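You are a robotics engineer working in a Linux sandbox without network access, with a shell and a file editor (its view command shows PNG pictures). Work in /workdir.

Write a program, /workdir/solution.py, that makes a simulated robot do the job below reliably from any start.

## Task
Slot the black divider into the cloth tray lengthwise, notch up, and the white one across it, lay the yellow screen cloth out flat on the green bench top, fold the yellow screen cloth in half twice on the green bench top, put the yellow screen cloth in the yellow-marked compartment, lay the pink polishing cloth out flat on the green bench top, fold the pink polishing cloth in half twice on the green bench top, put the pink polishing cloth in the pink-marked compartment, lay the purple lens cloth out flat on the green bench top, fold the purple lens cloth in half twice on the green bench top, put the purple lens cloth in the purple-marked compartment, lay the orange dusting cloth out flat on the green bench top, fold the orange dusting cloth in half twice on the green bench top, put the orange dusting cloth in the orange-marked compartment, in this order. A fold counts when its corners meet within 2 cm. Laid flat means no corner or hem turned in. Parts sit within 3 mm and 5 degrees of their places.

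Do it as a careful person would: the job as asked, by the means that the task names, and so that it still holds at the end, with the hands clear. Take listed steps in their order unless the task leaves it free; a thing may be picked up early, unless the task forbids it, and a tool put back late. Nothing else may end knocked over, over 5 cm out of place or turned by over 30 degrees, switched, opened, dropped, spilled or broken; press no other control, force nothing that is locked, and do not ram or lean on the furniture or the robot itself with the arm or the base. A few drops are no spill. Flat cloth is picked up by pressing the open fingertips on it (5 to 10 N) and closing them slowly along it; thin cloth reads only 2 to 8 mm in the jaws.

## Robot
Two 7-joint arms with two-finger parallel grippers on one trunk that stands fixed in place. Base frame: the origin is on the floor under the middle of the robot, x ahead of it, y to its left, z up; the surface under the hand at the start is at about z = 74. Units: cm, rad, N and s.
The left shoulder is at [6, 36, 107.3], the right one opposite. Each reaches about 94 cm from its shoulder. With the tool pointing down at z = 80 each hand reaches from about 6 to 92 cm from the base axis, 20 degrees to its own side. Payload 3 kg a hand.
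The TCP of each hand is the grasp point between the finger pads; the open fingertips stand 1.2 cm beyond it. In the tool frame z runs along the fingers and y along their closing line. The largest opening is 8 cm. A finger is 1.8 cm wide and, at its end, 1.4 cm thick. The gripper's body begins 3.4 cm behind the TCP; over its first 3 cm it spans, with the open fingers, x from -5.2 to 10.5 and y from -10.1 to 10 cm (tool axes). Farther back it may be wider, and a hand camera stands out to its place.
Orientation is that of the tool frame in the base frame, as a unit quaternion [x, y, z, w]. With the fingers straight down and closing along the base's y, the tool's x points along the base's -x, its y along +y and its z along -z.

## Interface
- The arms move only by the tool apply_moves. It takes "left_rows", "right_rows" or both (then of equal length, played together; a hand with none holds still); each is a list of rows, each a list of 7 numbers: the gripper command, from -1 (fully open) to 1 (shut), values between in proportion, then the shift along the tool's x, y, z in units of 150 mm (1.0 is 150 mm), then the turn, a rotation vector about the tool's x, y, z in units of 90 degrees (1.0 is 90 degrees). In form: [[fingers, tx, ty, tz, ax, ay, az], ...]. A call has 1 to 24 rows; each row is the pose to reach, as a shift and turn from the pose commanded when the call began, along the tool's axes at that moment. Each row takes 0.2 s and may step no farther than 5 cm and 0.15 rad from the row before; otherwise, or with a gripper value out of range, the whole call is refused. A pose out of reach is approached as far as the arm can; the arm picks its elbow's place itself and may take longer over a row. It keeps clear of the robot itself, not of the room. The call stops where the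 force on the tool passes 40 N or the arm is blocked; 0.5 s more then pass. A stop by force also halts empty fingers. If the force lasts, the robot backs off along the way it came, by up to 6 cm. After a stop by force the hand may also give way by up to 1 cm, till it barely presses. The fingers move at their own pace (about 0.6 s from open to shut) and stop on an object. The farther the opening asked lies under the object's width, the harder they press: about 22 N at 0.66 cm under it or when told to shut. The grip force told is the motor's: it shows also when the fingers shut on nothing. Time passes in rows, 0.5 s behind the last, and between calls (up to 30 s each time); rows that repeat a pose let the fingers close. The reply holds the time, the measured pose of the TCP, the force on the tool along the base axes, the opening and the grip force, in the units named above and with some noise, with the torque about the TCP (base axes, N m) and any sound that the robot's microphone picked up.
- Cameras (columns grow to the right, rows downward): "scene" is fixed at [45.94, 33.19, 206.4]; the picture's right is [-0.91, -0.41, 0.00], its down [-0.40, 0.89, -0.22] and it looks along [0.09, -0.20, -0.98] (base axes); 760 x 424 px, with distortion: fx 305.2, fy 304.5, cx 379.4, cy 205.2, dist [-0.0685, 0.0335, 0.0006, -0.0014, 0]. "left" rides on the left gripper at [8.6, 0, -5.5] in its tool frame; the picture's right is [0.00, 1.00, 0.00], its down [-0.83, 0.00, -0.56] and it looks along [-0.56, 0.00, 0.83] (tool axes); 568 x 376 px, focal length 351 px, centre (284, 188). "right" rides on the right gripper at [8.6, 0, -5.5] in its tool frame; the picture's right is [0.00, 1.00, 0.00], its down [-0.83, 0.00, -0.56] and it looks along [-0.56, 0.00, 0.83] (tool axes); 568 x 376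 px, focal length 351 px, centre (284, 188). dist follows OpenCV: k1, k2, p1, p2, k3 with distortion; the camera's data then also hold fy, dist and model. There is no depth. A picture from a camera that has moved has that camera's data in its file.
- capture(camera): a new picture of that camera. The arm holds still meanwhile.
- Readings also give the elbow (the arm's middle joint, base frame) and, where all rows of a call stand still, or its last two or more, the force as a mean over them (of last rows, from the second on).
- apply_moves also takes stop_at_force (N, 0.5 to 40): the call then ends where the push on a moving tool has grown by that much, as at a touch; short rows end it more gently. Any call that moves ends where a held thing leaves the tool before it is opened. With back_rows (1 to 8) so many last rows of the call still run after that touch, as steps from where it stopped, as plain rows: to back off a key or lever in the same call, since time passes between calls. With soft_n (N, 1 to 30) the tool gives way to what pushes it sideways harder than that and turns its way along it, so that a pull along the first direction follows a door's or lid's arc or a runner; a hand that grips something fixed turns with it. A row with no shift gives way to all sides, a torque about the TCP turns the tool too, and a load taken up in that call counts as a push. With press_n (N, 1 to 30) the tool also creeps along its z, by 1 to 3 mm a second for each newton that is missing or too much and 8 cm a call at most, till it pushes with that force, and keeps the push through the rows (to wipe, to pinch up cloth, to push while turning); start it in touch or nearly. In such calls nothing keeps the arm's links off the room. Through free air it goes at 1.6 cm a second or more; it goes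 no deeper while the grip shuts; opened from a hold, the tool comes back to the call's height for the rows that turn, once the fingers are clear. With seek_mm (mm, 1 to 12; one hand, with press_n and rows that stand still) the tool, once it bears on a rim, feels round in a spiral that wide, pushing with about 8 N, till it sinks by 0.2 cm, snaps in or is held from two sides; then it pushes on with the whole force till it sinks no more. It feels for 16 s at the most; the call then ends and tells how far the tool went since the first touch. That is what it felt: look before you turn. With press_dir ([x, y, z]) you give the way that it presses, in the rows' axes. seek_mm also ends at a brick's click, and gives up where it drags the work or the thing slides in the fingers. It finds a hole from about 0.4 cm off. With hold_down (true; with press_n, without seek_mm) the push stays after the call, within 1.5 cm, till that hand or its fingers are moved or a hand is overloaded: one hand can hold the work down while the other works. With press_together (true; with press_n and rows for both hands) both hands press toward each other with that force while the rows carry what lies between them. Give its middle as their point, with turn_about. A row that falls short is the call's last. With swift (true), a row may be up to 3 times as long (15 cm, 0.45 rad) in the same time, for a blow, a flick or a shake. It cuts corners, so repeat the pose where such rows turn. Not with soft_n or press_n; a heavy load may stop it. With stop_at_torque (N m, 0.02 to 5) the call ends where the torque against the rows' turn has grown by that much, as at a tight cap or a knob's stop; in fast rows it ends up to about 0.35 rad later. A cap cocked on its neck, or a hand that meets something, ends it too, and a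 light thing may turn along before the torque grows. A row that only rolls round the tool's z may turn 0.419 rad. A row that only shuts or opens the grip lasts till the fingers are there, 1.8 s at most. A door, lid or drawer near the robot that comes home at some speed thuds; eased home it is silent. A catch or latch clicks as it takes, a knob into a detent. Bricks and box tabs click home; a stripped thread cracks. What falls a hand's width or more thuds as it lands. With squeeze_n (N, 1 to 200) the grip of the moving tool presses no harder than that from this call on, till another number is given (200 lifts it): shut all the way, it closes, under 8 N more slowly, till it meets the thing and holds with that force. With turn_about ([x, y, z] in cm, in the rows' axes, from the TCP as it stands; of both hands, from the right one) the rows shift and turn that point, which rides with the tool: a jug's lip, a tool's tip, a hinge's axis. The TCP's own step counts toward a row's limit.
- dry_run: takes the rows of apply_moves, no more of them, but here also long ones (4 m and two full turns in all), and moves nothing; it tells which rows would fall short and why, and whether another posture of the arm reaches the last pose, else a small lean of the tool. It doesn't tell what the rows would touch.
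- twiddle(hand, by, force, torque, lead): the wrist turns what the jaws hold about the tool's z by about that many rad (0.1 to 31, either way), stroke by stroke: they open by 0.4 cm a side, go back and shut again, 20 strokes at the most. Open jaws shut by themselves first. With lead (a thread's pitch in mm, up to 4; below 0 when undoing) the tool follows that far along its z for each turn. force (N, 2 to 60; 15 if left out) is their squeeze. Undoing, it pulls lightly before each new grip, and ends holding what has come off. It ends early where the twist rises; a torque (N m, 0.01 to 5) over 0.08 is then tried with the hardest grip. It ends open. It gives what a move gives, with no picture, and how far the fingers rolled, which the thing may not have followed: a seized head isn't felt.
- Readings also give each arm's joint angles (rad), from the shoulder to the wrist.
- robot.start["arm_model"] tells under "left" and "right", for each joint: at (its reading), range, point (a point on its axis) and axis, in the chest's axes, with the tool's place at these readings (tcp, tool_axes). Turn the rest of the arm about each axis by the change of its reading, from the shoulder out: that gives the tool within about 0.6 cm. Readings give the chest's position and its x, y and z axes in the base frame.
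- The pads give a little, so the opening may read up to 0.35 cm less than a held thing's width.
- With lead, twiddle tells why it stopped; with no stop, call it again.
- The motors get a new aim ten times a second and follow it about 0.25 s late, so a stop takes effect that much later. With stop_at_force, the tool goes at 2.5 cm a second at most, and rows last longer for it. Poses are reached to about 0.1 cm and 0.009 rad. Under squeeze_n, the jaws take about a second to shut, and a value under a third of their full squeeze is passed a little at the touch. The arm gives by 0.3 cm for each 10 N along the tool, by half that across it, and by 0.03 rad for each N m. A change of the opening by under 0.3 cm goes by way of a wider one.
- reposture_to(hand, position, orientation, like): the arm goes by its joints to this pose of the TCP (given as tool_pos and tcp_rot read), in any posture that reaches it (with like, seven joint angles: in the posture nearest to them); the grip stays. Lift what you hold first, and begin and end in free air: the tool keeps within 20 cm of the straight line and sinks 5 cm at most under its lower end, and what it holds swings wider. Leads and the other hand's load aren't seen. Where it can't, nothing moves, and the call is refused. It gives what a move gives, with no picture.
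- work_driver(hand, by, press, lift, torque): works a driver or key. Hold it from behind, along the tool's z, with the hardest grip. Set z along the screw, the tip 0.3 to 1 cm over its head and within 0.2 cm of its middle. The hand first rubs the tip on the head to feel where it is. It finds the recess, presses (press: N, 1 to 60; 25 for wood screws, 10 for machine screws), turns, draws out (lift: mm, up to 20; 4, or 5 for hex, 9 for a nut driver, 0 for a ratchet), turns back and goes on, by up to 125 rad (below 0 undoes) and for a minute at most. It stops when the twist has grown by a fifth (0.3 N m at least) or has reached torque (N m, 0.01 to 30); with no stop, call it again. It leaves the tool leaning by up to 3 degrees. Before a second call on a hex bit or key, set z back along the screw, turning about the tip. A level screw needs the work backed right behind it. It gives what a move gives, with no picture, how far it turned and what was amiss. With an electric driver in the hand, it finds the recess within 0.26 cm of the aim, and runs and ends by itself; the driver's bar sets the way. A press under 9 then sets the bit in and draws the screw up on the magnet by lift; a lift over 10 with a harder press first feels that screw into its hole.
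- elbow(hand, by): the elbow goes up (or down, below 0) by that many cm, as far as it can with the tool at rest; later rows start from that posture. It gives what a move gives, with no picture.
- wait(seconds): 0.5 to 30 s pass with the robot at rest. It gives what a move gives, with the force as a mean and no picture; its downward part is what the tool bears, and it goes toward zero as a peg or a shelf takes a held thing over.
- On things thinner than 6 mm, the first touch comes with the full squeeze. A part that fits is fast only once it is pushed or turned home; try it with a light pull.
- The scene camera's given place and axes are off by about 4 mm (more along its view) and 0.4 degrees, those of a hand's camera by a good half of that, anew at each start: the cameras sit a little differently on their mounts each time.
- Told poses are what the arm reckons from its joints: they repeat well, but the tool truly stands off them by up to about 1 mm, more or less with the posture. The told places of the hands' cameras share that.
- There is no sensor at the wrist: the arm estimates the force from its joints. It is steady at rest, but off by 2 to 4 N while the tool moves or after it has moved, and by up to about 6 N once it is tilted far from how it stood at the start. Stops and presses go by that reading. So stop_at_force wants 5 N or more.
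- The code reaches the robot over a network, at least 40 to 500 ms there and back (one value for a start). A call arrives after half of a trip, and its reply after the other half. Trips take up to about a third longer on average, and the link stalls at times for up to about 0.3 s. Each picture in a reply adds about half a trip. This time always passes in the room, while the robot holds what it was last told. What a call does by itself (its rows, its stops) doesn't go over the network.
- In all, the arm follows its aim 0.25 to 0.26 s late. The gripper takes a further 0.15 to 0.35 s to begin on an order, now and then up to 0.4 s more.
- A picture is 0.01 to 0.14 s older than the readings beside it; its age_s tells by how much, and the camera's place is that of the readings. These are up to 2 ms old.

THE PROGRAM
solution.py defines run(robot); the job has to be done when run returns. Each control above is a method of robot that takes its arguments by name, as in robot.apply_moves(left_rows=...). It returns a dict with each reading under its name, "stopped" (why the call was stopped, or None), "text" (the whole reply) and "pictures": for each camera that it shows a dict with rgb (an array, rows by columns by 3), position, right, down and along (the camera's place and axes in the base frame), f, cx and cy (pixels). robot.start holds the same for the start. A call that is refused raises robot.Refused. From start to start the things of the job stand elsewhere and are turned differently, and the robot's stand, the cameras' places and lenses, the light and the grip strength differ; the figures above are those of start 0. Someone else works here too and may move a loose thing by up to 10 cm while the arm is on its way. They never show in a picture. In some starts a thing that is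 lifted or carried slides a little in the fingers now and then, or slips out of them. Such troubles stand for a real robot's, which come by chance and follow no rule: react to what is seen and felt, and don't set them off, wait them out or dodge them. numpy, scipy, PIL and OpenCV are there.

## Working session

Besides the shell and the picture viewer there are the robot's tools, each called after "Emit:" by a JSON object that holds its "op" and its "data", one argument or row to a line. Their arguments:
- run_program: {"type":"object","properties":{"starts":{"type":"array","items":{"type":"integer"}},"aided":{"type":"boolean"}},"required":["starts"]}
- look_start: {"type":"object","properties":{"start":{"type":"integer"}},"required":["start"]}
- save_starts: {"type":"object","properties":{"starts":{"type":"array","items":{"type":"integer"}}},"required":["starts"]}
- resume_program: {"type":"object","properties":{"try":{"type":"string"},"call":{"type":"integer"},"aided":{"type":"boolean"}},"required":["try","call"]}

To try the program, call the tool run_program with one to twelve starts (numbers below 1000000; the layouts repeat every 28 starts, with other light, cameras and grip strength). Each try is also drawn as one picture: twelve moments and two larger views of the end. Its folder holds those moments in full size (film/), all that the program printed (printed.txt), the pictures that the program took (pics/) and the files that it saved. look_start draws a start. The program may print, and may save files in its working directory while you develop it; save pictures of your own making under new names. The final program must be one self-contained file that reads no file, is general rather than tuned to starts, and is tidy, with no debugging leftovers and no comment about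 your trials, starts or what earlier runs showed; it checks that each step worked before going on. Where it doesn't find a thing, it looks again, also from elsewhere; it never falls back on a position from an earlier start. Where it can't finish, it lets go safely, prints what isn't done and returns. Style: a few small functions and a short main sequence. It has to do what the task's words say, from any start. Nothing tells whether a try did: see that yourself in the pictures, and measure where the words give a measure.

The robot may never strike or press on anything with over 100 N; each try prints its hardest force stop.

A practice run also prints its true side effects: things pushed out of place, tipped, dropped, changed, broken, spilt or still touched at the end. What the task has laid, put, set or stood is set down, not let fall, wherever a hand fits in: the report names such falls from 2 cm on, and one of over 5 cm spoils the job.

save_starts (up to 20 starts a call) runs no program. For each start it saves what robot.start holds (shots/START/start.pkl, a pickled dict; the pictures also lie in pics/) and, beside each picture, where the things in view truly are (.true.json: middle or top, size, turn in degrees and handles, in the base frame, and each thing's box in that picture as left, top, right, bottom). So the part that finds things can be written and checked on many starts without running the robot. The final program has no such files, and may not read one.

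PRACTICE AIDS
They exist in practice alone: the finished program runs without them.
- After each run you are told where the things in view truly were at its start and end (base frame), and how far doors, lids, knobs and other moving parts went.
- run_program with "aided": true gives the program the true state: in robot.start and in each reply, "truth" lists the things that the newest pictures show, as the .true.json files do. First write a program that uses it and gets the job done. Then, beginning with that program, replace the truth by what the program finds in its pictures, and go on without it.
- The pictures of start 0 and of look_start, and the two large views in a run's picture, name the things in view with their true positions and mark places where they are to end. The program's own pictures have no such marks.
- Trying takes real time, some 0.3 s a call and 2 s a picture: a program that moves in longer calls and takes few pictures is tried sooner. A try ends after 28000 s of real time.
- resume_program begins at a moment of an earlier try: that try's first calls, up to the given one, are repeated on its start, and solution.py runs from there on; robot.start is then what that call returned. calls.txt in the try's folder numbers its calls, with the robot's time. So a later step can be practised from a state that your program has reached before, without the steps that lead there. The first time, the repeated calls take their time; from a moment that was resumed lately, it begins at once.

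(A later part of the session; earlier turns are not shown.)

```bash
cd /workdir && sed -n 420,664p src/4_cloth.py; cat src/5_main.py
```

```text
    lay_down(rig, site.work - [CLOTH_SIDE / 2, 0], norm(rig.place("left") - rig.place("right")) - TUNE("ease", 0.9), 0)


def smooth_out(rig, site, colour, outline):
    """Wipe out the corners of a spread cloth, two opposite ones at a time; returns its new outline."""
    box = see_rectangle(outline)
    for left, right in ((0, 2), (3, 1)):
        iron(rig, {"left": corner_of(box, left), "right": corner_of(box, right)})
    return survey(rig, site, colour, site.work)


def lay_flat(rig, site, colour):
    """Spread a cloth out in the work area; returns its outline."""
    outline, hem_lifts = find_cloth(rig, site, colour), 0
    for _ in range(TUNE("lays", 12)):
        hem = far_hem(site, outline)
        hem_lifts = hem_lifts + 1 if hem and cv2.contourArea(outline) > 0.36 * CLOTH_SIDE ** 2 and hem_lifts < 4 else 0
        if hem_lifts:
            lay_by_hem(rig, site, *hem)
        else:
            open_in_air(rig, site, colour)
        outline = survey(rig, site, colour, site.work)
        if cv2.contourArea(outline) > 0.9 * CLOTH_SIDE ** 2:
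            outline = smooth_out(rig, site, colour, outline)
            if misshape(outline, CLOTH_SIDE, CLOTH_SIDE) < 0.8:
                return outline
    raise Mishap("the cloth does not lie flat")


def fold_first(rig, site, colour, outline):
    """Lift the flat cloth by its middle line and draw it down doubled; returns its new outline.

    Its near corners come to overhang the bench, so that a finger can later get under them.
    """
    near_left, near_right, far_right, far_left = see_rectangle(outline)
    left, right = (near_left + far_left) / 2, (near_right + far_right) / 2
    spots = pair(left + 6.5 * unit(right - left), right + 1.75 * unit(left - right), gap=TUNE("g1", 4.8))
    along, onward = towards(STRIP_ANGLE), towards(STRIP_ANGLE + 90)
    pinch_up(rig, spots)
    carry(rig, spots, onward, [(0, 3)], pace=1.5)
    check_grip(rig, *SIDE)
    carry(rig, spots, onward, [(0, 14)], pace=2)
    tips = np.array([site.edge - TUNE("over", 2.7), max(site.work[1] - 7, 7)])
    grip = tips + 12.1 * onward + 6.5 * along
    ends = pair(grip, grip + norm(spots["left"][:2] - spots["right"][:2]) * along)
    ends["right"][4] = 16
    swing_round(rig, ends, onward, -17, 14)
    corners(rig, "doubled")  #dbg
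    carry(rig, ends, onward, [(-17, 11), (-15, 9.2), (-10, 7.5)], pace=2)
    ends["left"][4] = -8  # keeps the wrist off the shoulder
    carry(rig, ends, onward, [(-5.5, 4.5), (-2, 2.2), (0, 1)], pace=2)
    wipe = [(2.5, 1.3), (3.3, 1), (4, 0.5), (4.1, 0.35), (4.1, 0.35), (4.1, 1.3), (4.1, 2.3)]
    carry(rig, ends, onward, [(0, 1, 1)], hold=1)
    carry(rig, ends, onward, [(gap / 2 - 0.5, 1, gap) for gap in (2, 3, 4, 4)] + wipe, pace=1.2)
    carry(rig, ends, along, [(6, 9)])
    NOW["tag"] = "f1"  #dbg
    rig.move({"left": [pose(grip + [14, 12], BENCH_Z + 20)], "right": [pose(grip + [22, -14], BENCH_Z + 16, 90)]})
    outline = look_down(rig, colour, tips + 12 * along + 6 * onward)
    if misshape(outline, CLOTH_SIDE / 2, CLOTH_SIDE) > TUNE("f1", 1.1):
        raise Mishap("the first fold is uneven")
    return outline


def corner_of(box, index):
    """A corner of a box and the direction that halves its angle."""
    return box[index], unit(unit(box[index - 1] - box[index]) + unit(box[index - 3] - box[index]))


def corner_near(rig, hand, colour, box, index):
    """Where a hand's camera now sees a near corner, which may have slid along its side or risen."""
    picture, (tip, inward) = rig.look(hand), corner_of(box, index)
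    cloth, eye = see_spread(picture, colour), picture["position"][:2]
    cloth = cloth[norm(cloth - tip) < 5]
    if not len(cloth):
        raise Mishap("the cloth has slid away")
    sight, across = cloth[np.argmin(cloth @ inward)] - eye, box[0] - box[1]
    return eye + sight * min(1, (tip - eye) @ across / (sight @ across))


def left_beyond(rig, colour, inward):
    """How far cloth still shows beyond the right hand's fingers after they have scooped up a corner."""
    cloth = see_spread(rig.look("right"), colour) - rig.place("right")[:2]
    log("   beyond", np.min(cloth[norm(cloth) < 6] @ inward, initial=0))  #dbg
    return -np.min(cloth[norm(cloth) < 6] @ inward, initial=0)


def let_go(rig, spots, onward):
    """Open the hands on corners that stand up between their fingers and tip those over, without dragging them."""
    carry(rig, spots, onward, [(0, 1.1), (0, 1.1, 1.2)], pace=1.2, hold=1)
    carry(rig, spots, onward, [(0, 1.1, 2), (0.4, 1.3, 3), (0.9, TUNE("wipe", 1.6), 4)], hold=1)
    rel(rig, "opened", *NOW.get("ref", (spots["right"][:2], -onward))); shot(rig, "right", "open")  #dbg
    carry(rig, spots, onward, [(run, TUNE("wipe", 1.6)) for run in (1.4, 3.4)] + [(3.8, 1), (3.8, 1), (3.8, 1.6), (3.8, 4)], pace=0.6)
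    rel(rig, "wiped", *NOW.get("ref", (spots["right"][:2], -onward))); shot(rig, "right", "wiped")  #dbg


def take_far_end(rig, colour, outline, box):
    """Take both far corners of a doubled cloth in the right hand and the crease's far end in the left."""
    along, across = unit(box[2] + box[3] - box[0] - box[1]), unit(box[3] - box[2])
    near = outline[norm(outline - box[2]) < 3 - depth_in(outline, box[2])] - box[2]
    tip = box[2] + np.max(near @ along) * along + np.min(near @ across) * across
    for shallower in (0.3, 0, -0.4):
        rel(rig, "strip", tip, along)  #dbg
        if take_corners(rig, {"right": tip + shallower * along}, -along, 2) and left_beyond(rig, colour, -along) < 1.6:
            break
        rel(rig, "missed", tip, along); shot(rig, "right", "miss")  #dbg
        let_go(rig, {"right": pose(tip - 1.5 * along + 0.9 * across, TOUCH_Z, rig.aim["right"][3], 0, 0)}, along)
    check_grip(rig, "right")
    rel(rig, "scooped", tip, along); shot(rig, "right", "scoop")  #dbg
    rig.move({"right": [pose(box[2] - 1.7 * along + 0.8 * across, TOUCH_Z + 1.6, heading(across), 24, 0)]}, pace=1)
    for deeper in (0, 0.6, 1.1):
        if not rig.holds("left"):
            tip = box[3] - across - deeper * (along + across / 2)
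            pinch(rig, {"left": corner_spot("left", tip, turned(-along, 10), 1.6, 2.6, lean=5)}, 0.7, 0.15)
    shot(rig, "left", "scoop")  #dbg
    check_grip(rig, *SIDE)


def turn_over(rig, colour, box):
    """Lay the far end of a doubled cloth, which the hands hold, onto its near end."""
    def arc(corner, *steps):
        end = [box[0], corner] + turned(np.array(TUNE("land", [[2, -0.9], [2.2, 0.7]])), heading(along))
        spots = [pair(*(start + share * (end - start)), lean=22) for share, _ in steps]
        for both, (share, _) in zip(spots, steps):
            both["left"][[2, 5]] += [0.5 * share, -18 * share]  # keeps the wrist off the shoulder
        rig.move({hand: [both[hand] + [0, 0, rise, 0, 0, 0, 0] for both, (_, rise) in zip(spots, steps)] for hand in SIDE}, pace=2)
        return spots[-1]

    along, start = unit(box[2] + box[3] - box[0] - box[1]), np.array([rig.place(hand)[:2] for hand in SIDE])
    arc(box[1], (0.06, 3), (0.24, 7), (0.43, 11), (0.56, 14))
    shot(rig, 'right', 'top'); rel(rig, 'top', box[1], along)  #dbg
    arc(box[1], (0.64, 10.5), (0.76, 6))
    corner = corner_near(rig, "right", colour, box, 1)
    log("   end moved", turned(corner - box[1], -heading(along)).round(1).tolist()); shot(rig, "right", "aim")  #dbg
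    spots = arc(corner, (0.88, 3.5), (0.96, 2), (1, 1.1))
    grips(rig, SIDE); rel(rig, "land", box[1], along); NOW["ref"] = box[1], along; shot(rig, "right", "land"); shot(rig, "left", "land")  #dbg
    let_go(rig, spots, -along)
    carry(rig, spots, along, [(12, 12)])


def look_down(rig, colour, place, z=BENCH_Z + 0.3):
    """Outline of a folded cloth, seen by the right hand from close above a place."""
    rig.move({"right": [view_pose(np.append(place, z), 36, 0, -30), pose(gap=8)], "left": [rig.rest["left"]]})
    rig.raise_elbows()
    picture = rig.look("right")
    outline = see_cloth(picture, colour, z)
    keep_survey(rig, picture, outline, place)  #dbg
    if outline is None:
        raise Mishap(f"the {colour} cloth is not where it was put")
    return outline


def fold_second(rig, colour, outline):
    """Fold the doubled cloth end onto end and press the crease; returns its new outline."""
    NOW["tag"] = "f1"  #dbg
    box = see_rectangle(outline, STRIP_ANGLE)
    order(rig, box); log("   tip at", box[1])  #dbg
    take_far_end(rig, colour, outline, box)
    turn_over(rig, colour, box)
    NOW["tag"] = "f2"  #dbg
    box = see_rectangle(look_down(rig, colour, (box[0] + box[1] + 2 * box.mean(axis=0)) / 4), STRIP_ANGLE)
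    along = unit(box[2] + box[3] - box[0] - box[1])
    for share in (0.75, 0.2):
        spot = box[2] + share * (box[3] - box[2])
        touch = pat(rig, "right", spot - along, heading(along))
    rel(rig, "patted", *NOW["ref"]); log("   touch", touch - TOUCH_Z)  #dbg
    rig.move({"right": [pose(spot - run * along, touch + rise) for run, rise in ((3.5, 3), (3.5, 0.35), (11.5, 0.35), (11.5, 3))]}, pace=1.2)
    outline = look_down(rig, colour, box.mean(axis=0))
    rel(rig, "folded", *NOW.pop("ref"))  #dbg
    if misshape(outline, FOLDED_SIDE, FOLDED_SIDE) > TUNE("f2", 1.5):
        raise Mishap("the second fold is uneven")
    return outline


def take_tips(rig, colour, brink, overhang, inward):
    """Turn up the corners of a folded cloth that overhang the bench's brink, and lift the cloth by them."""
    def go(*steps, **options):
        """Each step gives run and rise of the outer and of the inner fingertip."""
        spans = [np.subtract(step[2:], step[:2]) for step in steps]
        rig.move({"right": [scooping("right", brink, inward, step[0], BENCH_Z + step[1], heading(span), norm(span))
                            for step, span in zip(steps, spans)]}, **options)

    out = -min(overhang, 3.4) - 0.5
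    go((out, 8, out + 7.9, 9), (out, 2, out + 7.5, 4.7), (out, -1.2, out + 7.5, 1.5))
    go((-2.7, -1.95, 4.8, 0.72), (-0.9, -1.5, 4.8, 0.72), (-0.9, 0.7, 4.8, 2.8), (-0.9, 0.9, 1.1, 1.7), (-0.7, 0.65, 1, 0.65),
       (1 - SOFT_GRIP, 0.65, 1, 0.65), pace=0.18, hold=2)
    shot(rig, "right", "tips"); allc(rig, "tips")  #dbg
    if left_beyond(rig, colour, inward) > 2.4:
        raise Mishap("a corner of the cloth was left behind")
    rig.move({"right": [pose(brink + run * inward, TOUCH_Z + rise) for run, rise in ((1.2, 3.5), (3, 9), (10, 19), (13, 23))]}, pace=1.5)
    shot(rig, "right", "tips"); allc(rig, "up")  #dbg
    check_grip(rig, "right")


def drape(rig, place, onward):
    """Draw a cloth that hangs by its corners down into a compartment, let go and wipe the corners flat."""
    def go(*steps, **options):
        rig.move({"right": [pose(place + run * onward, TOUCH_Z + 0.4 + rise, heading(onward) - 90, 0, -lean, gap)
                            for run, rise, lean, gap in steps]}, **options)

    go((2, 23, 15, None), smooth=True)
    rig.raise_elbows()
    go((-12, 22, 42, None), smooth=True, hold=3)
    go((-12, 17, 42, None), (-9, 14.5, 36, None), (-5, 11.5, 26, None), (0, 7, 16, None), (3, 3, 8, None), (4.2, 1.1, 0, None), pace=2)
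    shot(rig, "right", "drape"); rel(rig, "drape", place, onward)  #dbg
    go((4.2, 1.1, 0, 1), (4.7, 1.1, 0, 2), *[(4.9, 1.1, 0, 2.4)] * 2, (6.7, 1.1, 0, 2.4), (6.7, 4.5, 0, 2.4), pace=1.2)
    shot(rig, "right", "drape"); rel(rig, "let go", place, onward)  #dbg
    go((2, 4, 0, 0.2), *[(2, 1, 0, 0.2)] * 2, (7, 1, 0, 0.2), *[(7, 0.5, 0, 0.2)] * 3, (7, 5, 0, 0.2), pace=1.2)


def stow(rig, site, colour, outline):
    """Take the folded cloth to its compartment."""
    site.marks = find_marks(rig, "right", site.marks)
    place, onward = site.marks[TUNE("to", colour)], towards(wrap(tray_pose(site.marks)[1], 90) + 45)
    box = see_rectangle(look_down(rig, colour, middle_of(outline)), STRIP_ANGLE)
    rel(rig, "pushed", *corner_of(box, 1))  #dbg
    tip, inward = corner_of(box, 1)
    overhang = (site.edge - tip[0]) / inward[0]
    log("   overhang", overhang)  #dbg
    take_tips(rig, colour, tip + overhang * inward, overhang, inward)
    drape(rig, place, onward)
    NOW["tag"] = "in"  #dbg
    outline = look_down(rig, colour, place, TRAY_FLOOR_Z + 0.4)
    rel(rig, "stowed", place, onward)  #dbg
    if norm(middle_of(outline) - place) > 2.5 or misshape(outline, FOLDED_SIDE, FOLDED_SIDE) > 1.5:
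        raise Mishap("the cloth does not lie folded in its compartment")


def withdraw(rig, hand):
    """Open a hand and take it up, away from the other one and to its rest."""
    place = rig.place(hand)
    room = max(0, 18 - abs(place - rig.place(OTHER[hand]))[1])
    rig.move({hand: [pose(gap=max(rig.width(hand), 2.5)), pose(), pose(), pose(z=max(place[2], BENCH_Z + 6)),
                     pose(place[:2] + room * SIDE[hand] * LEFTWARD, max(place[2], BENCH_Z + 18)), rig.rest[hand]]})


def set_down(rig, site):
    """Lower whatever the hands hold onto the work area and take them to their rests."""
    for hand in sorted(SIDE, key=lambda hand: rig.holds(hand) * rig.place(hand)[2]):
        with suppress(Mishap):
            if rig.holds(hand) and not rig.holds(OTHER[hand]) and rig.place(hand)[2] > BENCH_Z + 5:
                rig.move({hand: [pose(z=BENCH_Z + 35, pitch=0, roll=0)]})
                put_down(rig, hand, site.work + 6 * LEFTWARD)
            withdraw(rig, hand)


# ------------------------------------------------------------------ the job

def clear_work_area(rig, site):
    """The orange cloth comes last but lies in the way: heap it at the back of the bench."""
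    for shade in DIVIDERS:
        site.stands[shade] = find_divider(rig, "right", shade, site.stand)
    find_cloth(rig, site, "orange")
    put_down(rig, pick_up(rig, site, "orange"), site.tray + [35, 65])


def do_cloth(rig, site, colour):
    NOW.update(col=colour, tag="lay")  #dbg
    outline = lay_flat(rig, site, colour)
    outline = fold_first(rig, site, colour, outline)
    outline = fold_second(rig, colour, outline)
    stow(rig, site, colour, outline)


def persist(step, rig, site, *what, tries=6):
    """Do a step, starting it afresh after each mishap."""
    for tries_left in reversed(range(TUNE("tries", tries))):
        try:
            return step(rig, site, *what)
        except Mishap as mishap:
            log("MISHAP", rig.state["t"], what, mishap)  #dbg
            set_down(rig, site)
            if not tries_left:
                raise


def run(robot):
    rig = Rig(robot)
    steps = [(fit_divider, shade, "divider") for shade in DIVIDERS] + [(do_cloth, colour, "cloth") for colour in COLOURS]
    steps = steps[TUNE("first", 0):TUNE("steps", 6)]  #dbg
    try:
        site = Site(find_marks(rig, "right"))
        rig.rest["left"][1] += site.work[1]
        for hand in ("right", "left"):
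            calibrate(rig, hand, site.tray)
        log("MOUNT", {h: m.round(3).tolist() for h, m in rig.mount.items()})  #dbg
        persist(clear_work_area, rig, site)
        while steps:
            persist(steps[0][0], rig, site, steps[0][1])
            log("DONE", steps[0][1], rig.state["t"])  #dbg
            steps.pop(0)
        rig.move({hand: [rig.rest[hand]] for hand in SIDE})
    except Mishap as mishap:
        print(f"Stopped because {mishap}. Not done:", ", ".join(f"the {name} {kind}" for _, name, kind in steps))
```

```bash
cd /workdir && cat src/2_vision.py src/3_tray.py
```

```text
# ------------------------------------------------------------------ vision

# Lowest hue, highest hue and lowest saturation.
TINTS = {"yellow": (42, 80, 0.45), "pink": (305, 358, 0.22), "purple": (238, 290, 0.25),
         "orange": (5, 28.5, 0.42), "green": (130, 190, 0.3), "brown": (28.5, 48, 0.27)}


def remounted(picture, error):
    """The picture with its camera shifted and turned by an error given in the camera's axes."""
    axes = np.array([picture["right"], picture["down"], picture["along"]], float)
    right, down, along = Rotation.from_rotvec(error[3:], degrees=True).as_matrix() @ axes
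    return dict(picture, position=picture["position"] + error[:3] @ axes, right=right, down=down, along=along)


def project(picture, points):
    """Pixels at which 3D points show."""
    seen = (points - picture["position"]) @ np.array([picture["right"], picture["down"], picture["along"]]).T
    return picture["f"] * seen[:, :2] / np.maximum(seen[:, 2:], 1e-3) + [picture["cx"] - 0.5, picture["cy"] - 0.5]


def rays(picture, pixels):
    slope = (np.reshape(pixels, (-1, 2)) - [picture["cx"] - 0.5, picture["cy"] - 0.5]) / picture["f"]
    return slope @ np.array([picture["right"], picture["down"]]) + picture["along"]


def on_level(picture, pixels, z):
    """Where pixels lie on the level plane at height z."""
    ray, eye = rays(picture, pixels), picture["position"]
    return np.float32(eye[:2] + ray[:, :2] * (z - eye[2]) / np.minimum(ray[:, 2:], -1e-3))


def hsv(picture):
    return cv2.split(cv2.cvtColor(cv2.GaussianBlur(np.float32(picture["rgb"]) / 255, (0, 0), 0.8), cv2.COLOR_RGB2HSV))


def tint_mask(picture, colour, against_grey=False):
    low, high, pale = TINTS[colour]
    if against_grey:
        cast = np.median(picture["rgb"], axis=(0, 1))
        picture = dict(picture, rgb=picture["rgb"] / cast * cast.mean())
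        low, high, pale = low - 6, high + 8, 0.2
    hue, saturation, value = hsv(picture)
    return np.uint8((hue > low) & (hue < high) & (saturation > pale) & (saturation * value > 0.03))


def square(size):
    return np.ones((size, size), np.uint8)


def contours(mask, mode=cv2.RETR_EXTERNAL):
    return [c for c in cv2.findContours(mask, mode, cv2.CHAIN_APPROX_NONE)[0] if len(c) > 40]


def middle_of(outline):
    moments = cv2.moments(np.float32(outline))
    return np.array([moments["m10"], moments["m01"]]) / moments["m00"]


def see_marks(picture):
    """Middles of the tray's coloured frames that show whole, by colour."""
    marks = {}
    for colour in COLOURS:
        for contour in contours(tint_mask(picture, colour), cv2.RETR_LIST):
            outline = on_level(picture, contour, TRAY_FLOOR_Z)
            area, box = cv2.contourArea(outline), np.prod(cv2.minAreaRect(outline)[1])
            if cv2.contourArea(contour, oriented=True) > 0 and 85 < area < 135 and area > 0.93 * box:
                marks[colour] = middle_of(outline)
    return marks


def see_bars(picture, shade, top_z):
    """Black or white bars standing over the bench, each as (middle, direction, length) of its top edge."""
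    _, saturation, value = hsv(picture)
    green = tint_mask(picture, "green")
    if not green.any():
        return []
    ground = green | tint_mask(picture, "brown")
    bright = value > 0.7 * np.median(value[green > 0])
    bars = []
    for contour in contours(cv2.morphologyEx(np.uint8((saturation < 0.27) & (bright == (shade == "white"))),
                                             cv2.MORPH_OPEN, square(3))):
        blob = cv2.drawContours(np.zeros_like(green), [contour], 0, 1, -1)
        around = cv2.dilate(blob, square(11)) > cv2.dilate(blob, square(7))
        outline = on_level(picture, contour, top_z)
        _, size, angle = cv2.minAreaRect(outline)
        if max(size) < 12 or min(size) > 7 or ground[around].mean() < 0.55:
            continue
        angle += 90 * (size[0] < size[1])
        along, across = turned(outline - picture["position"][:2], -angle).T
        far = np.percentile(across, 90 if across.mean() > 0 else 10)
        middle = [(along.min() + along.max()) / 2, far - 0.15 * np.sign(far)]
        bars.append((picture["position"][:2] + turned(middle, angle), angle, np.ptp(along)))
    return bars


def see_cloth(picture, colour, z=BENCH_Z + 0.15):
    """Outline of a cloth that lies at height z, or None."""
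    core = cv2.morphologyEx(tint_mask(picture, colour), cv2.MORPH_OPEN, square(3))
    solid = cv2.erode(core, square(21))
    outlines = [on_level(picture, contour, z) for contour in contours(core)
                if (cv2.drawContours(np.zeros_like(core), [contour], 0, 1, -1) & solid).any()]
    outlines = [outline for outline in outlines if 25 < cv2.contourArea(outline) < 900]
    return max(outlines, key=cv2.contourArea, default=None)


def see_spread(picture, colour):
    """The places on the bench's level at which a colour shows."""
    mask = cv2.morphologyEx(tint_mask(picture, colour), cv2.MORPH_OPEN, square(5))
    return on_level(picture, np.argwhere(mask)[:, ::-1], BENCH_Z)


def colours_along(picture, places, z):
    """The colours that show at a row of places, about height z."""
    points = np.array([[*xy, z + rise] for rise in (-0.3, 0, 0.3) for xy in places])
    pixels = np.float32(project(picture, points)).reshape(3, -1, 2)
    return cv2.remap(np.float32(picture["rgb"]), pixels, None, cv2.INTER_LINEAR, borderMode=cv2.BORDER_REPLICATE).mean(axis=0)


def see_notch(picture, middle, angle, z):
    """Where a bar's face is cut through at height z, or None."""
    along = np.arange(-8, 8, 0.04)
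    face = colours_along(picture, middle + along[:, None] * towards(angle), z)
    before, after = np.roll(face, 16, axis=0), np.roll(face, -16, axis=0)
    narrowness = norm(face - (before + after) / 2) - norm(before - after)
    peak = narrowness.argmax()
    contrast = norm(face - (before + after)[peak] / 2) * (np.abs(along - along[peak]) < 0.64)
    log("   notch", narrowness[peak], along[peak])  #dbg
    return middle + along[contrast > contrast.max() / 2].mean() * towards(angle) if narrowness[peak] > 18 else None


def see_dark_line(picture, place, angle, z):
    """Where a black bar, seen from above, crosses a line through a place. Its sharp edge tells it from its shadow."""
    run = np.arange(-13, 13, 0.04)
    value = colours_along(picture, place + run[:, None] * towards(angle), z).max(axis=1)
    fall = (np.roll(value, 4) - np.roll(value, -4)) * (np.abs(run - run[value.argmin()]) < 1.2)
    edge = np.abs(fall).argmax()
    return place + (run[edge] + 0.22 * np.sign(fall[edge])) * towards(angle) if value.min() < 0.65 * np.median(value) else None


def see_corners(outline):
    """Sharp outward corners of an outline, each as (tip, one edge's direction, the other's)."""
    ring = outline if cv2.contourArea(outline, oriented=True) > 0 else outline[::-1]
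    ring = np.vstack([ring, ring[:1]])
    run = np.append(0, np.cumsum(norm(np.diff(ring, axis=0))))
    ring = np.column_stack([np.interp(np.arange(0, run[-1], 0.1), run, column) for column in ring.T])
    ahead = unit(np.roll(ring, -35, axis=0) - np.roll(ring, -6, axis=0))
    behind = unit(np.roll(ring, 35, axis=0) - np.roll(ring, 6, axis=0))
    chord = unit(np.roll(ring, -20, axis=0) - np.roll(ring, 20, axis=0))
    bulge = np.sum((ring - np.roll(ring, 20, axis=0)) * turned(chord, -90), axis=1)
    peaks = (bulge > 0.8) & (bulge == np.max([np.roll(bulge, shift) for shift in range(-15, 16)], axis=0))
    return list(zip(ring[peaks], ahead[peaks], behind[peaks]))


def see_rectangle(outline, ahead=0):
    """Corners of the four-sided fit to an outline, looking ahead: near left, near right, far right, far left."""
    middle, _, angle = cv2.minAreaRect(outline)
    facings = ahead + wrap(angle - ahead, 90) + np.array([90, 180, 270, 0])
    points = np.column_stack([outline - middle, np.ones(len(outline))])
    lines = np.array([[*towards(side), -np.max(points[:, :2] @ towards(side))] for side in facings])
    for _ in range(3):
        depths = -points @ lines.T
        clear = np.sort(depths)[:, 1] > 1.5
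        for index, side in enumerate(facings):
            out, along = turned(points[clear & (depths.argmin(axis=1) == index), :2], -side).T
            if len(out) > 20:
                slope, offset = np.polyfit(along, out, 1)
                lines[index] = np.append(turned([1, -slope], side), -offset) / np.hypot(1, slope)
    meets = np.cross(lines, np.roll(lines, -1, axis=0))
    return middle + meets[:, :2] / meets[:, 2:]


# ------------------------------------------------------- tray and dividers

# Length, direction in the tray and height of the notch's middle over the lower edge.
DIVIDERS = {"black": (34.2, 0, 2.7), "white": (32.2, 90, 0.7)}
DIVIDER_HEIGHT = 3.4
STAND_Z = BENCH_Z + 0.8
GRIP_HEIGHT = 2.2
GRIP_OFFSET = 2.2


def look_at(rig, hand, xy, turn=0, distance=50):
    """Picture of a place on the bench, from as nearly above as the arm reaches."""
    xy = np.array(xy, float)
    pitch = np.interp(reach(hand, xy), [45, 85], [-25, 8])
    view = view_pose(np.append(xy, BENCH_Z), distance, bearing(hand, xy) + turn, pitch)
    rig.move({hand: [view], OTHER[hand]: [rig.rest[OTHER[hand]]]})
    rig.raise_elbows()
    return rig.look(hand)


def tray_pose(marks):
    """Middle of the tray and the direction of its long side."""
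    corners = np.array(list(marks.values()))
    spokes = sorted(corners - corners.mean(axis=0), key=heading)
    sides = spokes[0] + spokes[1], spokes[1] + spokes[2]
    long_side, short_side = sorted(sides, key=norm, reverse=True)
    angle = heading(long_side)
    return corners.mean(axis=0), angle + wrap(heading(short_side) - angle, 90) / 2


class Site:
    """Where things on the bench were last seen."""

    def __init__(self, marks):
        self.marks = marks
        self.stands = {}
        self.cloths = {}
        self.edge = None
        self.right_edge = self.tray[1] - 24

    @property
    def tray(self):
        return tray_pose(self.marks)[0]

    @property
    def stand(self):
        return np.mean([middle for middle, _ in self.stands.values()] or [self.tray + [24, 25]], axis=0)

    @property
    def work(self):
        """Middle of the free patch of bench beside the tray."""
        return np.array([48, max(self.tray[1] + 38, 0)])

    def note_cloths(self, picture):
        """Keep and return the outlines of the cloths that a picture shows on the bench."""
        seen = {colour: see_cloth(picture, colour) for colour in COLOURS}
        self.cloths = {colour: outline for colour, outline in seen.items()
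                       if outline is not None and middle_of(outline)[1] > self.right_edge}
        return self.cloths

    def room_at(self, xy):
        """How far a place is from the walls and bars that a finger must not come down on."""
        run = np.linspace(-17, 17, 35)[:, None]
        tray, angle = tray_pose(self.marks)
        walls = [(tray + offset * towards(side + 90), side) for side in (angle, angle + 90) for offset in (-17, 0, 17)]
        return min(norm(middle + run * towards(side) - xy).min() for middle, side in walls + list(self.stands.values()))


def find_marks(rig, hand, known=None):
    """All four marks of the tray. Once their pattern is known, seeing some of them is enough."""
    guess = tray_pose(known)[0] if known else (45, -30)
    places = [guess, (45, -42), (45, -18), (58, -30)]
    for attempt in range(8):
        seen = see_marks(look_at(rig, hand, places.pop(0), (0, 20, -20)[attempt % 3] - 20 * (hand == "left")))
        log("   marks", seen)  #dbg
        if len(seen) == len(COLOURS):
            return seen
        if known and seen:
            before, now = (np.array([marks[colour] for colour in seen]) for marks in (known, seen))
            angle = heading(now[-1] - now[0]) - heading(before[-1] - before[0])
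            return {colour: now.mean(axis=0) + turned(xy - before.mean(axis=0), angle) for colour, xy in known.items()}
        places.insert(0 if seen else len(places), np.mean(list(seen.values()), axis=0) if seen else guess)
    raise Mishap("the tray was not found")


def calibrate(rig, hand, tray):
    """Find how the hand's camera really sits, from the tray's marks seen from several sides."""
    pictures = [look_at(rig, hand, tray, turn, distance) for turn, distance in ((50, 52), (0, 42), (-50, 52))]
    sights = [(picture, COLOURS.index(colour), project(picture, np.array([[*xy, TRAY_FLOOR_Z]])))
              for picture in pictures for colour, xy in see_marks(picture).items()]

    def misfit(unknown):
        marks = np.column_stack([tray + unknown[6:].reshape(4, 2), [TRAY_FLOOR_Z] * 4])
        misses = [project(remounted(picture, unknown[:6]), marks[[mark]]) - pixel for picture, mark, pixel in sights]
        return np.append(misses, 1.5 * unknown[:6])

    rig.mount[hand] = rig.mount[hand] + least_squares(misfit, np.zeros(14)).x[:6]
    fit = least_squares(misfit, np.zeros(14)); log("calib", hand, len(sights), fit.x[:6], "rms", fit.fun[:-6].std().round(2), "tray", tray + fit.x[6:].reshape(4, 2).mean(0))  #dbg


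def find_divider(rig, hand, shade, guess):
    """Middle and direction of a divider in its stand, with its notch the right way up."""
    length, _, notch_height = DIVIDERS[shade]
    for place in (guess, (68, -20), (68, 5), (55, -5)):
        picture = look_at(rig, hand, place, -bearing(hand, np.array(place)) / 2)
        for closer in range(4):
            bars = [bar for bar in see_bars(picture, shade, STAND_Z + DIVIDER_HEIGHT) if bar[2] < length + 2]
            log("   bars", shade, bars)  #dbg
            if not bars:
                break
            middle, angle, seen = max(bars, key=lambda bar: bar[2])
            if closer and seen > length / 2 and norm(middle - place) < 3:
                notch = see_notch(picture, middle, angle, STAND_Z + notch_height)
                if notch is not None:
                    return notch, angle
            place = middle
            rig.move({hand: [view_pose(np.append(place, STAND_Z + 3), 33 + closer, wrap(angle + 90, 180), 2 * closer)]})
            picture = rig.look(hand)
    raise Mishap(f"the {shade} divider was not found")


def divider_grip(hand, middle, angle):
    """Where and at what yaw a hand holds a divider, clear of the notch."""
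    facing = bearing(hand, middle) - 20 * SIDE[hand]
    yaw = facing + wrap(angle - facing, 180)
    return middle - GRIP_OFFSET * towards(yaw), yaw


def take_divider(rig, hand, middle, angle, floor_z):
    xy, yaw = divider_grip(hand, middle, angle)
    rig.move({hand: [pose(xy - 3 * unit(xy - SHOULDER[hand]), BENCH_Z + 14, yaw, 0, 0, 3), pose(xy, floor_z + 5.5)]})
    if not rig.move({hand: [pose(z=floor_z + GRIP_HEIGHT)]}, stop_at_force=8):
        rig.move({hand: [pose(gap=1), pose(gap=0)]}, hold=1)
    rig.move({hand: [pose(z=floor_z + GRIP_HEIGHT + 2), pose(z=TRAY_RIM_Z + 6)]}, pace=2)
    log("  took", rig.width(hand))  #dbg


def lower_divider(rig, hand, middle, angle, floor_z):
    """Lower a divider to a floor, jiggling and feeling it into the slots that it meets; tells whether it got there."""
    xy, yaw = divider_grip(hand, middle, angle)
    home = floor_z + GRIP_HEIGHT
    rig.move({hand: [pose(xy, home + 7.5, yaw, 0, 0), pose(z=home + 5)]}, pace=3.5)
    if not rig.holds(hand):
        raise Mishap("the divider is not in the fingers")
    jiggle = [pose(xy + turned([0.3, 0.12] * towards(45 * step), yaw), home + 3.9 - 0.04 * step) for step in range(36)]
    if rig.move({hand: [pose(z=home + 4)] + jiggle + [pose(xy), pose(z=home - 0.1)]}, pace=0.3, stop_at_force=8):
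        rig.move({hand: [pose(xy + (rig.place(hand)[:2] - xy) @ towards(yaw) * towards(yaw))]})
    thing(rig, hand, "down")  #dbg
    height = np.inf
    while home + 0.5 < rig.place(hand)[2] < height - 0.3:
        height = rig.place(hand)[2]
        rig.feel_in(hand)
        thing(rig, hand, "sought")  #dbg
    if rig.place(hand)[2] < home + 0.5:
        return True
    rig.move({hand: [pose(z=home + 9)]}, pace=1)
    return False


def press_home(rig, hand):
    """Let go of a divider, press on its top edge and check its height."""
    top = TRAY_FLOOR_Z + DIVIDER_HEIGHT + TOUCH_Z - BENCH_Z
    rig.move({hand: [pose(gap=2), pose(), pose(z=top + 1.2), pose(), pose(gap=0)]}, pace=2)
    touched = rig.move({hand: [pose(z=top - 0.6)]}, pace=0.2, stop_at_force=7)
    height = rig.place(hand)[2] - top
    thing(rig, hand, f"pressed {touched} {height:.2f}")  #dbg
    rig.move({hand: [pose(z=top + 8), pose(gap=8)]})
    if not touched or abs(height) > 0.2:
        raise Mishap("a divider does not stand on the tray's floor")


def slot_in(rig, site, hand, shade):
    """Set the divider that a hand holds into the tray; if it will not go in, put it back in its stand."""
    for _ in range(4):
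        tray, angle = tray_pose(site.marks)
        log("  tray", tray, angle)  #dbg
        if lower_divider(rig, hand, tray, angle + DIVIDERS[shade][1], TRAY_FLOOR_Z):
            return press_home(rig, hand)
        site.marks = find_marks(rig, hand, site.marks)
    if lower_divider(rig, hand, *site.stands[shade], STAND_Z):
        rig.move({hand: [pose(gap=3), pose(), pose(), pose(z=BENCH_Z + 14)]})
    raise Mishap(f"the {shade} divider would not go in")


def beside_slots(rig, site):
    """Middle and direction of the black divider if an end of it has missed its slot, else None."""
    site.marks = find_marks(rig, "right", site.marks)
    picture, (tray, angle) = rig.look("right"), tray_pose(site.marks)
    slots = [tray + run * towards(angle) for run in (-15, 15)]
    ends = [see_dark_line(picture, slot, angle + 90, TRAY_FLOOR_Z + DIVIDER_HEIGHT / 2) for slot in slots]
    if any(end is None for end in ends):
        raise Mishap("the black divider does not show in the tray")
    log("  seat", turned(np.subtract(ends, slots), -angle)[:, 1])  #dbg
    return (np.mean(ends, axis=0), heading(ends[1] - ends[0])) if norm(np.subtract(ends, slots)).max() > 0.4 else None


def fit_divider(rig, site, shade):
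    """Take a divider from its stand to its slots. The white one only goes down if both are in place."""
    hand = min(SIDE, key=lambda hand: max(reach(hand, site.stands[shade][0]), reach(hand, site.tray)))
    site.marks = find_marks(rig, hand, site.marks)
    site.stands[shade] = find_divider(rig, hand, shade, site.stands[shade][0])
    divider_error(rig, hand, shade, *site.stands[shade])  #dbg
    take_divider(rig, hand, *site.stands[shade], STAND_Z)
    for _ in range(5):
        slot_in(rig, site, hand, shade)
        hand, astray = "right", shade == "black" and beside_slots(rig, site)
        if not astray:
            return
        take_divider(rig, hand, *astray, TRAY_FLOOR_Z)
    slot_in(rig, site, hand, shade)
```

```bash
cd /workdir && cat src/9_dbg.py; cat dev/build.sh dev/m5.py dev/m4.py dev/v.sh dev/two.sh dev/flow.sh dev/stops.sh; cat dev/r16.py dev/setup32.py; ls dev; du -sh runs; df -h /workdir | tail -1
```

```text
import pickle, traceback
np.set_printoptions(precision=2, suppress=True, linewidth=220, legacy='1.25')
NOW = dict(col='orange', shade='black', tag='', tune={}); REC = []; VIEWS = []
def log(*a):
    with open('log.txt', 'a') as f: print(*[round(float(x), 2) if isinstance(x, (float, np.floating)) else x for x in a], file=f)
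def TUNE(k, v): return NOW['tune'].get(k, v)
def truth(rig, key, field='centre'):
    for t in rig.state.get('truth', []):
        if t['name'].startswith(key) and field in t: return t
def tc(rig): return truth(rig, NOW['col'], 'own_corners')
def trace(rig, tracks, options):
    s = rig.state
    miss = {h: float(norm(rig.place(h) - t[-1, :3])) for h, t in tracks.items()}
    with open('trace.txt', 'a') as f:
        print(s['t'], *[f"{h[0]} {rig.measured(h)} F{np.array(s[h+'_force'])} q{np.array(s[h+'_joint angles'])}" for h in tracks], options, s['stopped'] or '', file=f)
    if not options and not s['stopped'] and (max(miss.values()) > 0.6): log('   !!', s['t'], *[round(m, 1) for m in miss.values()], [l[:5] + l[l.find(':'):][:110] for l in s['text'].split('\n') if 'short' in l])
    for l in s['text'].split('\n'):
        if 'sound' in l.lower() or 'heard' in l.lower(): log('   SOUND', s['t'], l[:100])
def thing(rig, hand, tag):
    t = truth(rig, NOW['shade']); y = truth(rig, 'cloth tray')
    log('   ', tag, rig.state['t'], rig.place(hand), 'F', np.array(rig.state[hand + '_force']), t and (t['centre'], t.get('yaw'), t.get('tilt')), y and y['centre'][:2])
def divider_error(rig, hand, shade, middle, angle):
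    NOW['shade'] = shade; t = truth(rig, shade)
    log('divider', shade, hand, middle, angle, t and turned(middle - t['centre'][:2], -t['yaw']))
def grips(rig, hands):
    t = tc(rig); out = []
    for h in hands:
        d = (np.array(t['own_corners']) - rig.place(h)) @ rig.axes(h) if t else np.zeros((1, 3))
        out += [rig.width(h), rig.state[h + '_grasp_force'], d[np.argmin(norm(d))].round(1)]
    log('   grips', *out)
def corners(rig, tag):
    t = tc(rig)
    if t: log('   corners', tag, t['own_corners'])
def aim_error(rig, hand, p, turn):
    t = tc(rig)
    if t:
        c = np.array(t['own_corners']); log('   aim turn', round(turn), 'corner', ((c - p) @ rig.axes(hand))[np.argmin(norm(c - p))].round(1), 'drops', np.sort(HANG_Z - c[:, 2]))
def small(p): return dict(p, rgb=cv2.imencode('.png', p['rgb'])[1])
def keep_view(rig, holder, picture, turn):
    t = tc(rig)
    with open('views.pkl', 'ab') as f: pickle.dump(dict(pic=small(picture), turn=turn, holder=holder, col=NOW['col'], t=rig.state['t'], corners=t and t['own_corners']), f)
def spread_of(t):
    c = np.array(t['own_corners']); return np.sort(norm(c[:, None] - c)[np.triu_indices(4, 1)]).round(1)
def keep_survey(rig, picture, outline, work):
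    t = tc(rig)
    with open('rec.pkl', 'ab') as f: pickle.dump(dict(pic=small(picture), truth=t, col=NOW['col'], tag=NOW['tag'], W=work, t=rig.state['t']), f)
    log(' survey', NOW['col'], NOW['tag'], 't', rig.state['t'], 'area', outline is not None and round(cv2.contourArea(outline)), t and (t['lies_open'], t['top_z']), t and spread_of(t))


N = [0]
def shot(rig, hand, name):
    p = rig.look(hand); N[0] += 1; im = p['rgb'][::-1, ::-1, ::-1][:280, 24:544] if not TUNE('zoom', 0) else cv2.resize(p['rgb'][::-1, ::-1, ::-1][:150, 144:424], (520, 280))
    cv2.imwrite(f'x_{N[0]:02d}{hand[0]}{name}.png', cv2.resize(np.clip(im * (110 / im.mean()), 0, 255).astype(np.uint8), None, fx=.55, fy=.55, interpolation=cv2.INTER_AREA))
_run = run
def run(robot):
    try: _run(robot)
    except Exception: log(traceback.format_exc())

def rel(rig, tag, origin, along):
    t = tc(rig)
    if t: log('   rel', tag, turned(np.array(t['own_corners'])[NOW.get('order', [0, 1, 2, 3])] - [*origin, 74], -heading(along)).round(1).tolist(), spread_of(t)[-1])
def keep_close(rig, picture, near, inward):
    with open('close.pkl', 'ab') as f: pickle.dump(dict(pic=small(picture), truth=tc(rig), col=NOW['col'], order=NOW.get('order'), near=near, inward=inward, t=rig.state['t']), f)

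def side_shot(rig, hand, target, yaw, pitch, dist):
    rig.move({hand: [view_pose(target, dist, yaw, pitch)]}); shot(rig, hand, 'side')

def film(rig, target=None, yaw=0, pitch=0, dist=48, hand='left'):
    if not TUNE('film', 0): return
    if target is not None: rig.move({hand: [view_pose(target, dist, yaw, pitch)]})
    N[0] += 1; im = rig.look(hand)['rgb'][::-1, ::-1, ::-1][110:266, 179:389]
    cv2.imwrite(f'x_{N[0]:02d}film.png', cv2.resize(np.clip(im * (110 / im.mean()), 0, 255).astype(np.uint8), None, fx=4/3, fy=4/3))

def order(rig, box):
    t = tc(rig)
    if t:
        c = np.array(t['own_corners']); k = np.argsort(norm(c[:, :2] - box[2]))
        NOW['order'] = sorted(k[:2], key=lambda i: c[i, 2]) + sorted(k[2:], key=lambda i: -c[i, 2])

def allc(rig, tag):
    t = tc(rig)
    if t: log('   ', tag, rig.width('right'), ((np.array(t['own_corners'])[NOW.get('order', [0, 1, 2, 3])] - rig.place('right')) @ rig.axes('right')).round(1).tolist())
#!/bin/bash
cd /workdir; cat src/[1-8]*.py src/9_dbg.py $1 > solution.py; python3 -m py_compile solution.py && wc -l solution.py
NOW['tune'].update(first=2, steps=6, tries=2, f1=1.3, f2=2, lays=8)
LIMIT = 620
_lay = lay_flat
def lay_flat(rig, site, colour):
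    if rig.state['t'] > LIMIT - 250: raise Exception('time')
    return _lay(rig, site, colour)
_sv = survey
def survey(rig, *a):
    if rig.state['t'] > LIMIT - 120: raise Exception('time')
    return _sv(rig, *a)
NOW['tune'].update(steps=3, tries=1, f1=1.3, f2=2, lays=6)
_run2 = run
def run(robot):
    NOW['tune']['to'] = COLOURS[int(robot.start['pictures']['left']['rgb'].sum()) % 4]; log('TO', NOW['tune']['to'])
    _run2(robot)
#!/bin/bash
# dev/v.sh setupNN rN "dict(...)"
cd /workdir; (cat dev/$1.py dev/$2.py; echo "V = $3") > dev/m2.py; bash dev/build.sh dev/m2.py
#!/bin/bash
# newest resume: log, surveys in one row, shots under them
cd /workdir; python3 - <<'P'
import sys,glob,os,cv2,numpy as np
d=sorted(glob.glob('runs/*'))[-1]; rows=[]
print(''.join(l[:170].rstrip()+'\n' for l in open(d+'/log.txt') if 'elbow' not in l and 'marks' not in l),end='')
if os.path.exists(d+'/rec.pkl'): os.system(f'python3 dev/showrec.py 9 0.17 all {d}'); im=cv2.imread('view/a.png'); rows.append(im[:,im.any(axis=(0,2))])
ims=[cv2.imread(f) for f in sorted(glob.glob(d+'/x_*.png'))]
for k in range(0,len(ims),6):
    h=max(i.shape[0] for i in ims[k:k+6]); rows.append(np.hstack([cv2.copyMakeBorder(i,0,h-i.shape[0],0,0,0) for i in ims[k:k+6]]))
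w=max(i.shape[1] for i in rows); cv2.imwrite('view/a.png',np.vstack([cv2.copyMakeBorder(i,0,0,0,w-i.shape[1],0) for i in rows]))
P
date
#!/bin/bash
cd /workdir; for d in runs/$1*; do echo -n "== ${d#*start}: "; grep -E "^  hang |MISHAP|DONE|survey|hem flaw|shape|Error|SOUND.*thud" $d/log.txt | sed -E 's/ +/ /g; s/ hang (.)[a-z]* t [0-9.]+ low -([0-9]+).*/\1\2/; s/ hem flaw ([0-9.inf]+).*/h\1/; s/ survey [a-z]+ ([a-z0-9]+) t ([0-9]+)[.0-9]* area ([0-9False]+).* ([0-9.]+) ?\]$/ \1@\2 a\3 d\4/; s/ survey [a-z]+ ([a-z0-9]+) t ([0-9]+)[.0-9]* area ([0-9False]+).*/ \1@\2 a\3/; s/ shape .* blunt ([-0-9.]+) ragged ([0-9.]+)/b\1r\2/; s/\(.([a-z]+).,\)//' | cut -c1-70 | tr '\n' ' '; echo; done
#!/bin/bash
# unexpected stops of a batch
cd /workdir; for d in runs/$1*; do grep -E "stopped" $d/trace.txt | grep -v "as much as was asked" | sed -E "s/ +/ /g; s/; the commanded.*//; s/stopped in //; s/^/${d#*start} /" | cut -c1-${2:-330}; done
def run(robot):
  try:
    rig, site = setup(robot); colour = 'yellow'; NOW['tune'].update(V)
    site.edge = 23.1; outline = see_cloth(rig.look('left'), colour); NOW['tag'] = 'lay'
    if V.get('iron'): outline = smooth_out(rig, site, colour, outline); misshape(outline, 25, 25)
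    if cv2.contourArea(outline) > 450:
        outline = fold_first(rig, site, colour, outline)
        if V.get('feel1'):
            rig.move({"left": [pose(site.work + 22 * LEFTWARD, BENCH_Z + 30, pitch=0)]})
            layers_missing(rig, see_rectangle(outline, STRIP_ANGLE), 1)
    outline = fold_second(rig, colour, outline)
    if V.get('laps'): rig.move({"left": [pose(site.work + 22 * LEFTWARD, BENCH_Z + 30, pitch=0)]})
    for lap in V.get('laps', []):
        NOW['tune']['lap'] = lap; layers_missing(rig, see_rectangle(outline, STRIP_ANGLE), 1)
    stow(rig, site, colour, outline)
  except Exception: log(traceback.format_exc()[-300:])
def setup(robot, colour='yellow', off=0):
    rig = Rig(robot); NOW['col'] = colour
    rig.mount = {h: np.array(m) for h, m in {'left': [-0.014, -0.12, 0.048, -0.215, 0.088, 0.006], 'right': [0.286, -0.242, -0.017, 0.093, -0.191, 0.006]}.items()}
    rig.rest["left"][1] += 7
    return rig, Site(dict(zip(COLOURS, np.array([45, -31 + off]) + np.array([[-8.7, 8.2], [8.7, 8.2], [-8.7, -8.2], [8.7, -8.2]]))))
base0.py
both.sh
build.sh
cam.py
cl0.py
cl1.py
cl2.py
clear.py
cloth_tow.py
e1.py
e2.py
e3.py
e4.py
e5.py
ed.py
f2.py
fk.py
flow.sh
grid.sh
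hemstat.py
kin.py
last.sh
lastn.sh
ld.py
m1.py
m2.py
m3.py
m4.py
m5.py
mks.py
mock.py
mont.py
old_tray.py
ovl.py
p1.py
q1.py
r10.py
r11.py
r12.py
r13.py
r14.py
r15.py
r16.py
r17.py
r18.py
r19.py
r2.py
r3.py
r4.py
r5.py
r6.py
r7.py
r8.py
r9.py
setup32.py
setup57.py
setupR.py
showclose.py
showcorn.py
showhang.py
showrec.py
src_old
stops.sh
sum.sh
t1.py
t2.py
t9.py
tab.json
touch.py
tr.py
trial.py
two.sh
v.sh
vis0.py
x.py
x3.py
zoom.py
zoomrec.py
3.1G	runs
/dev/vda        252G  4.8G   77G   6% /
```

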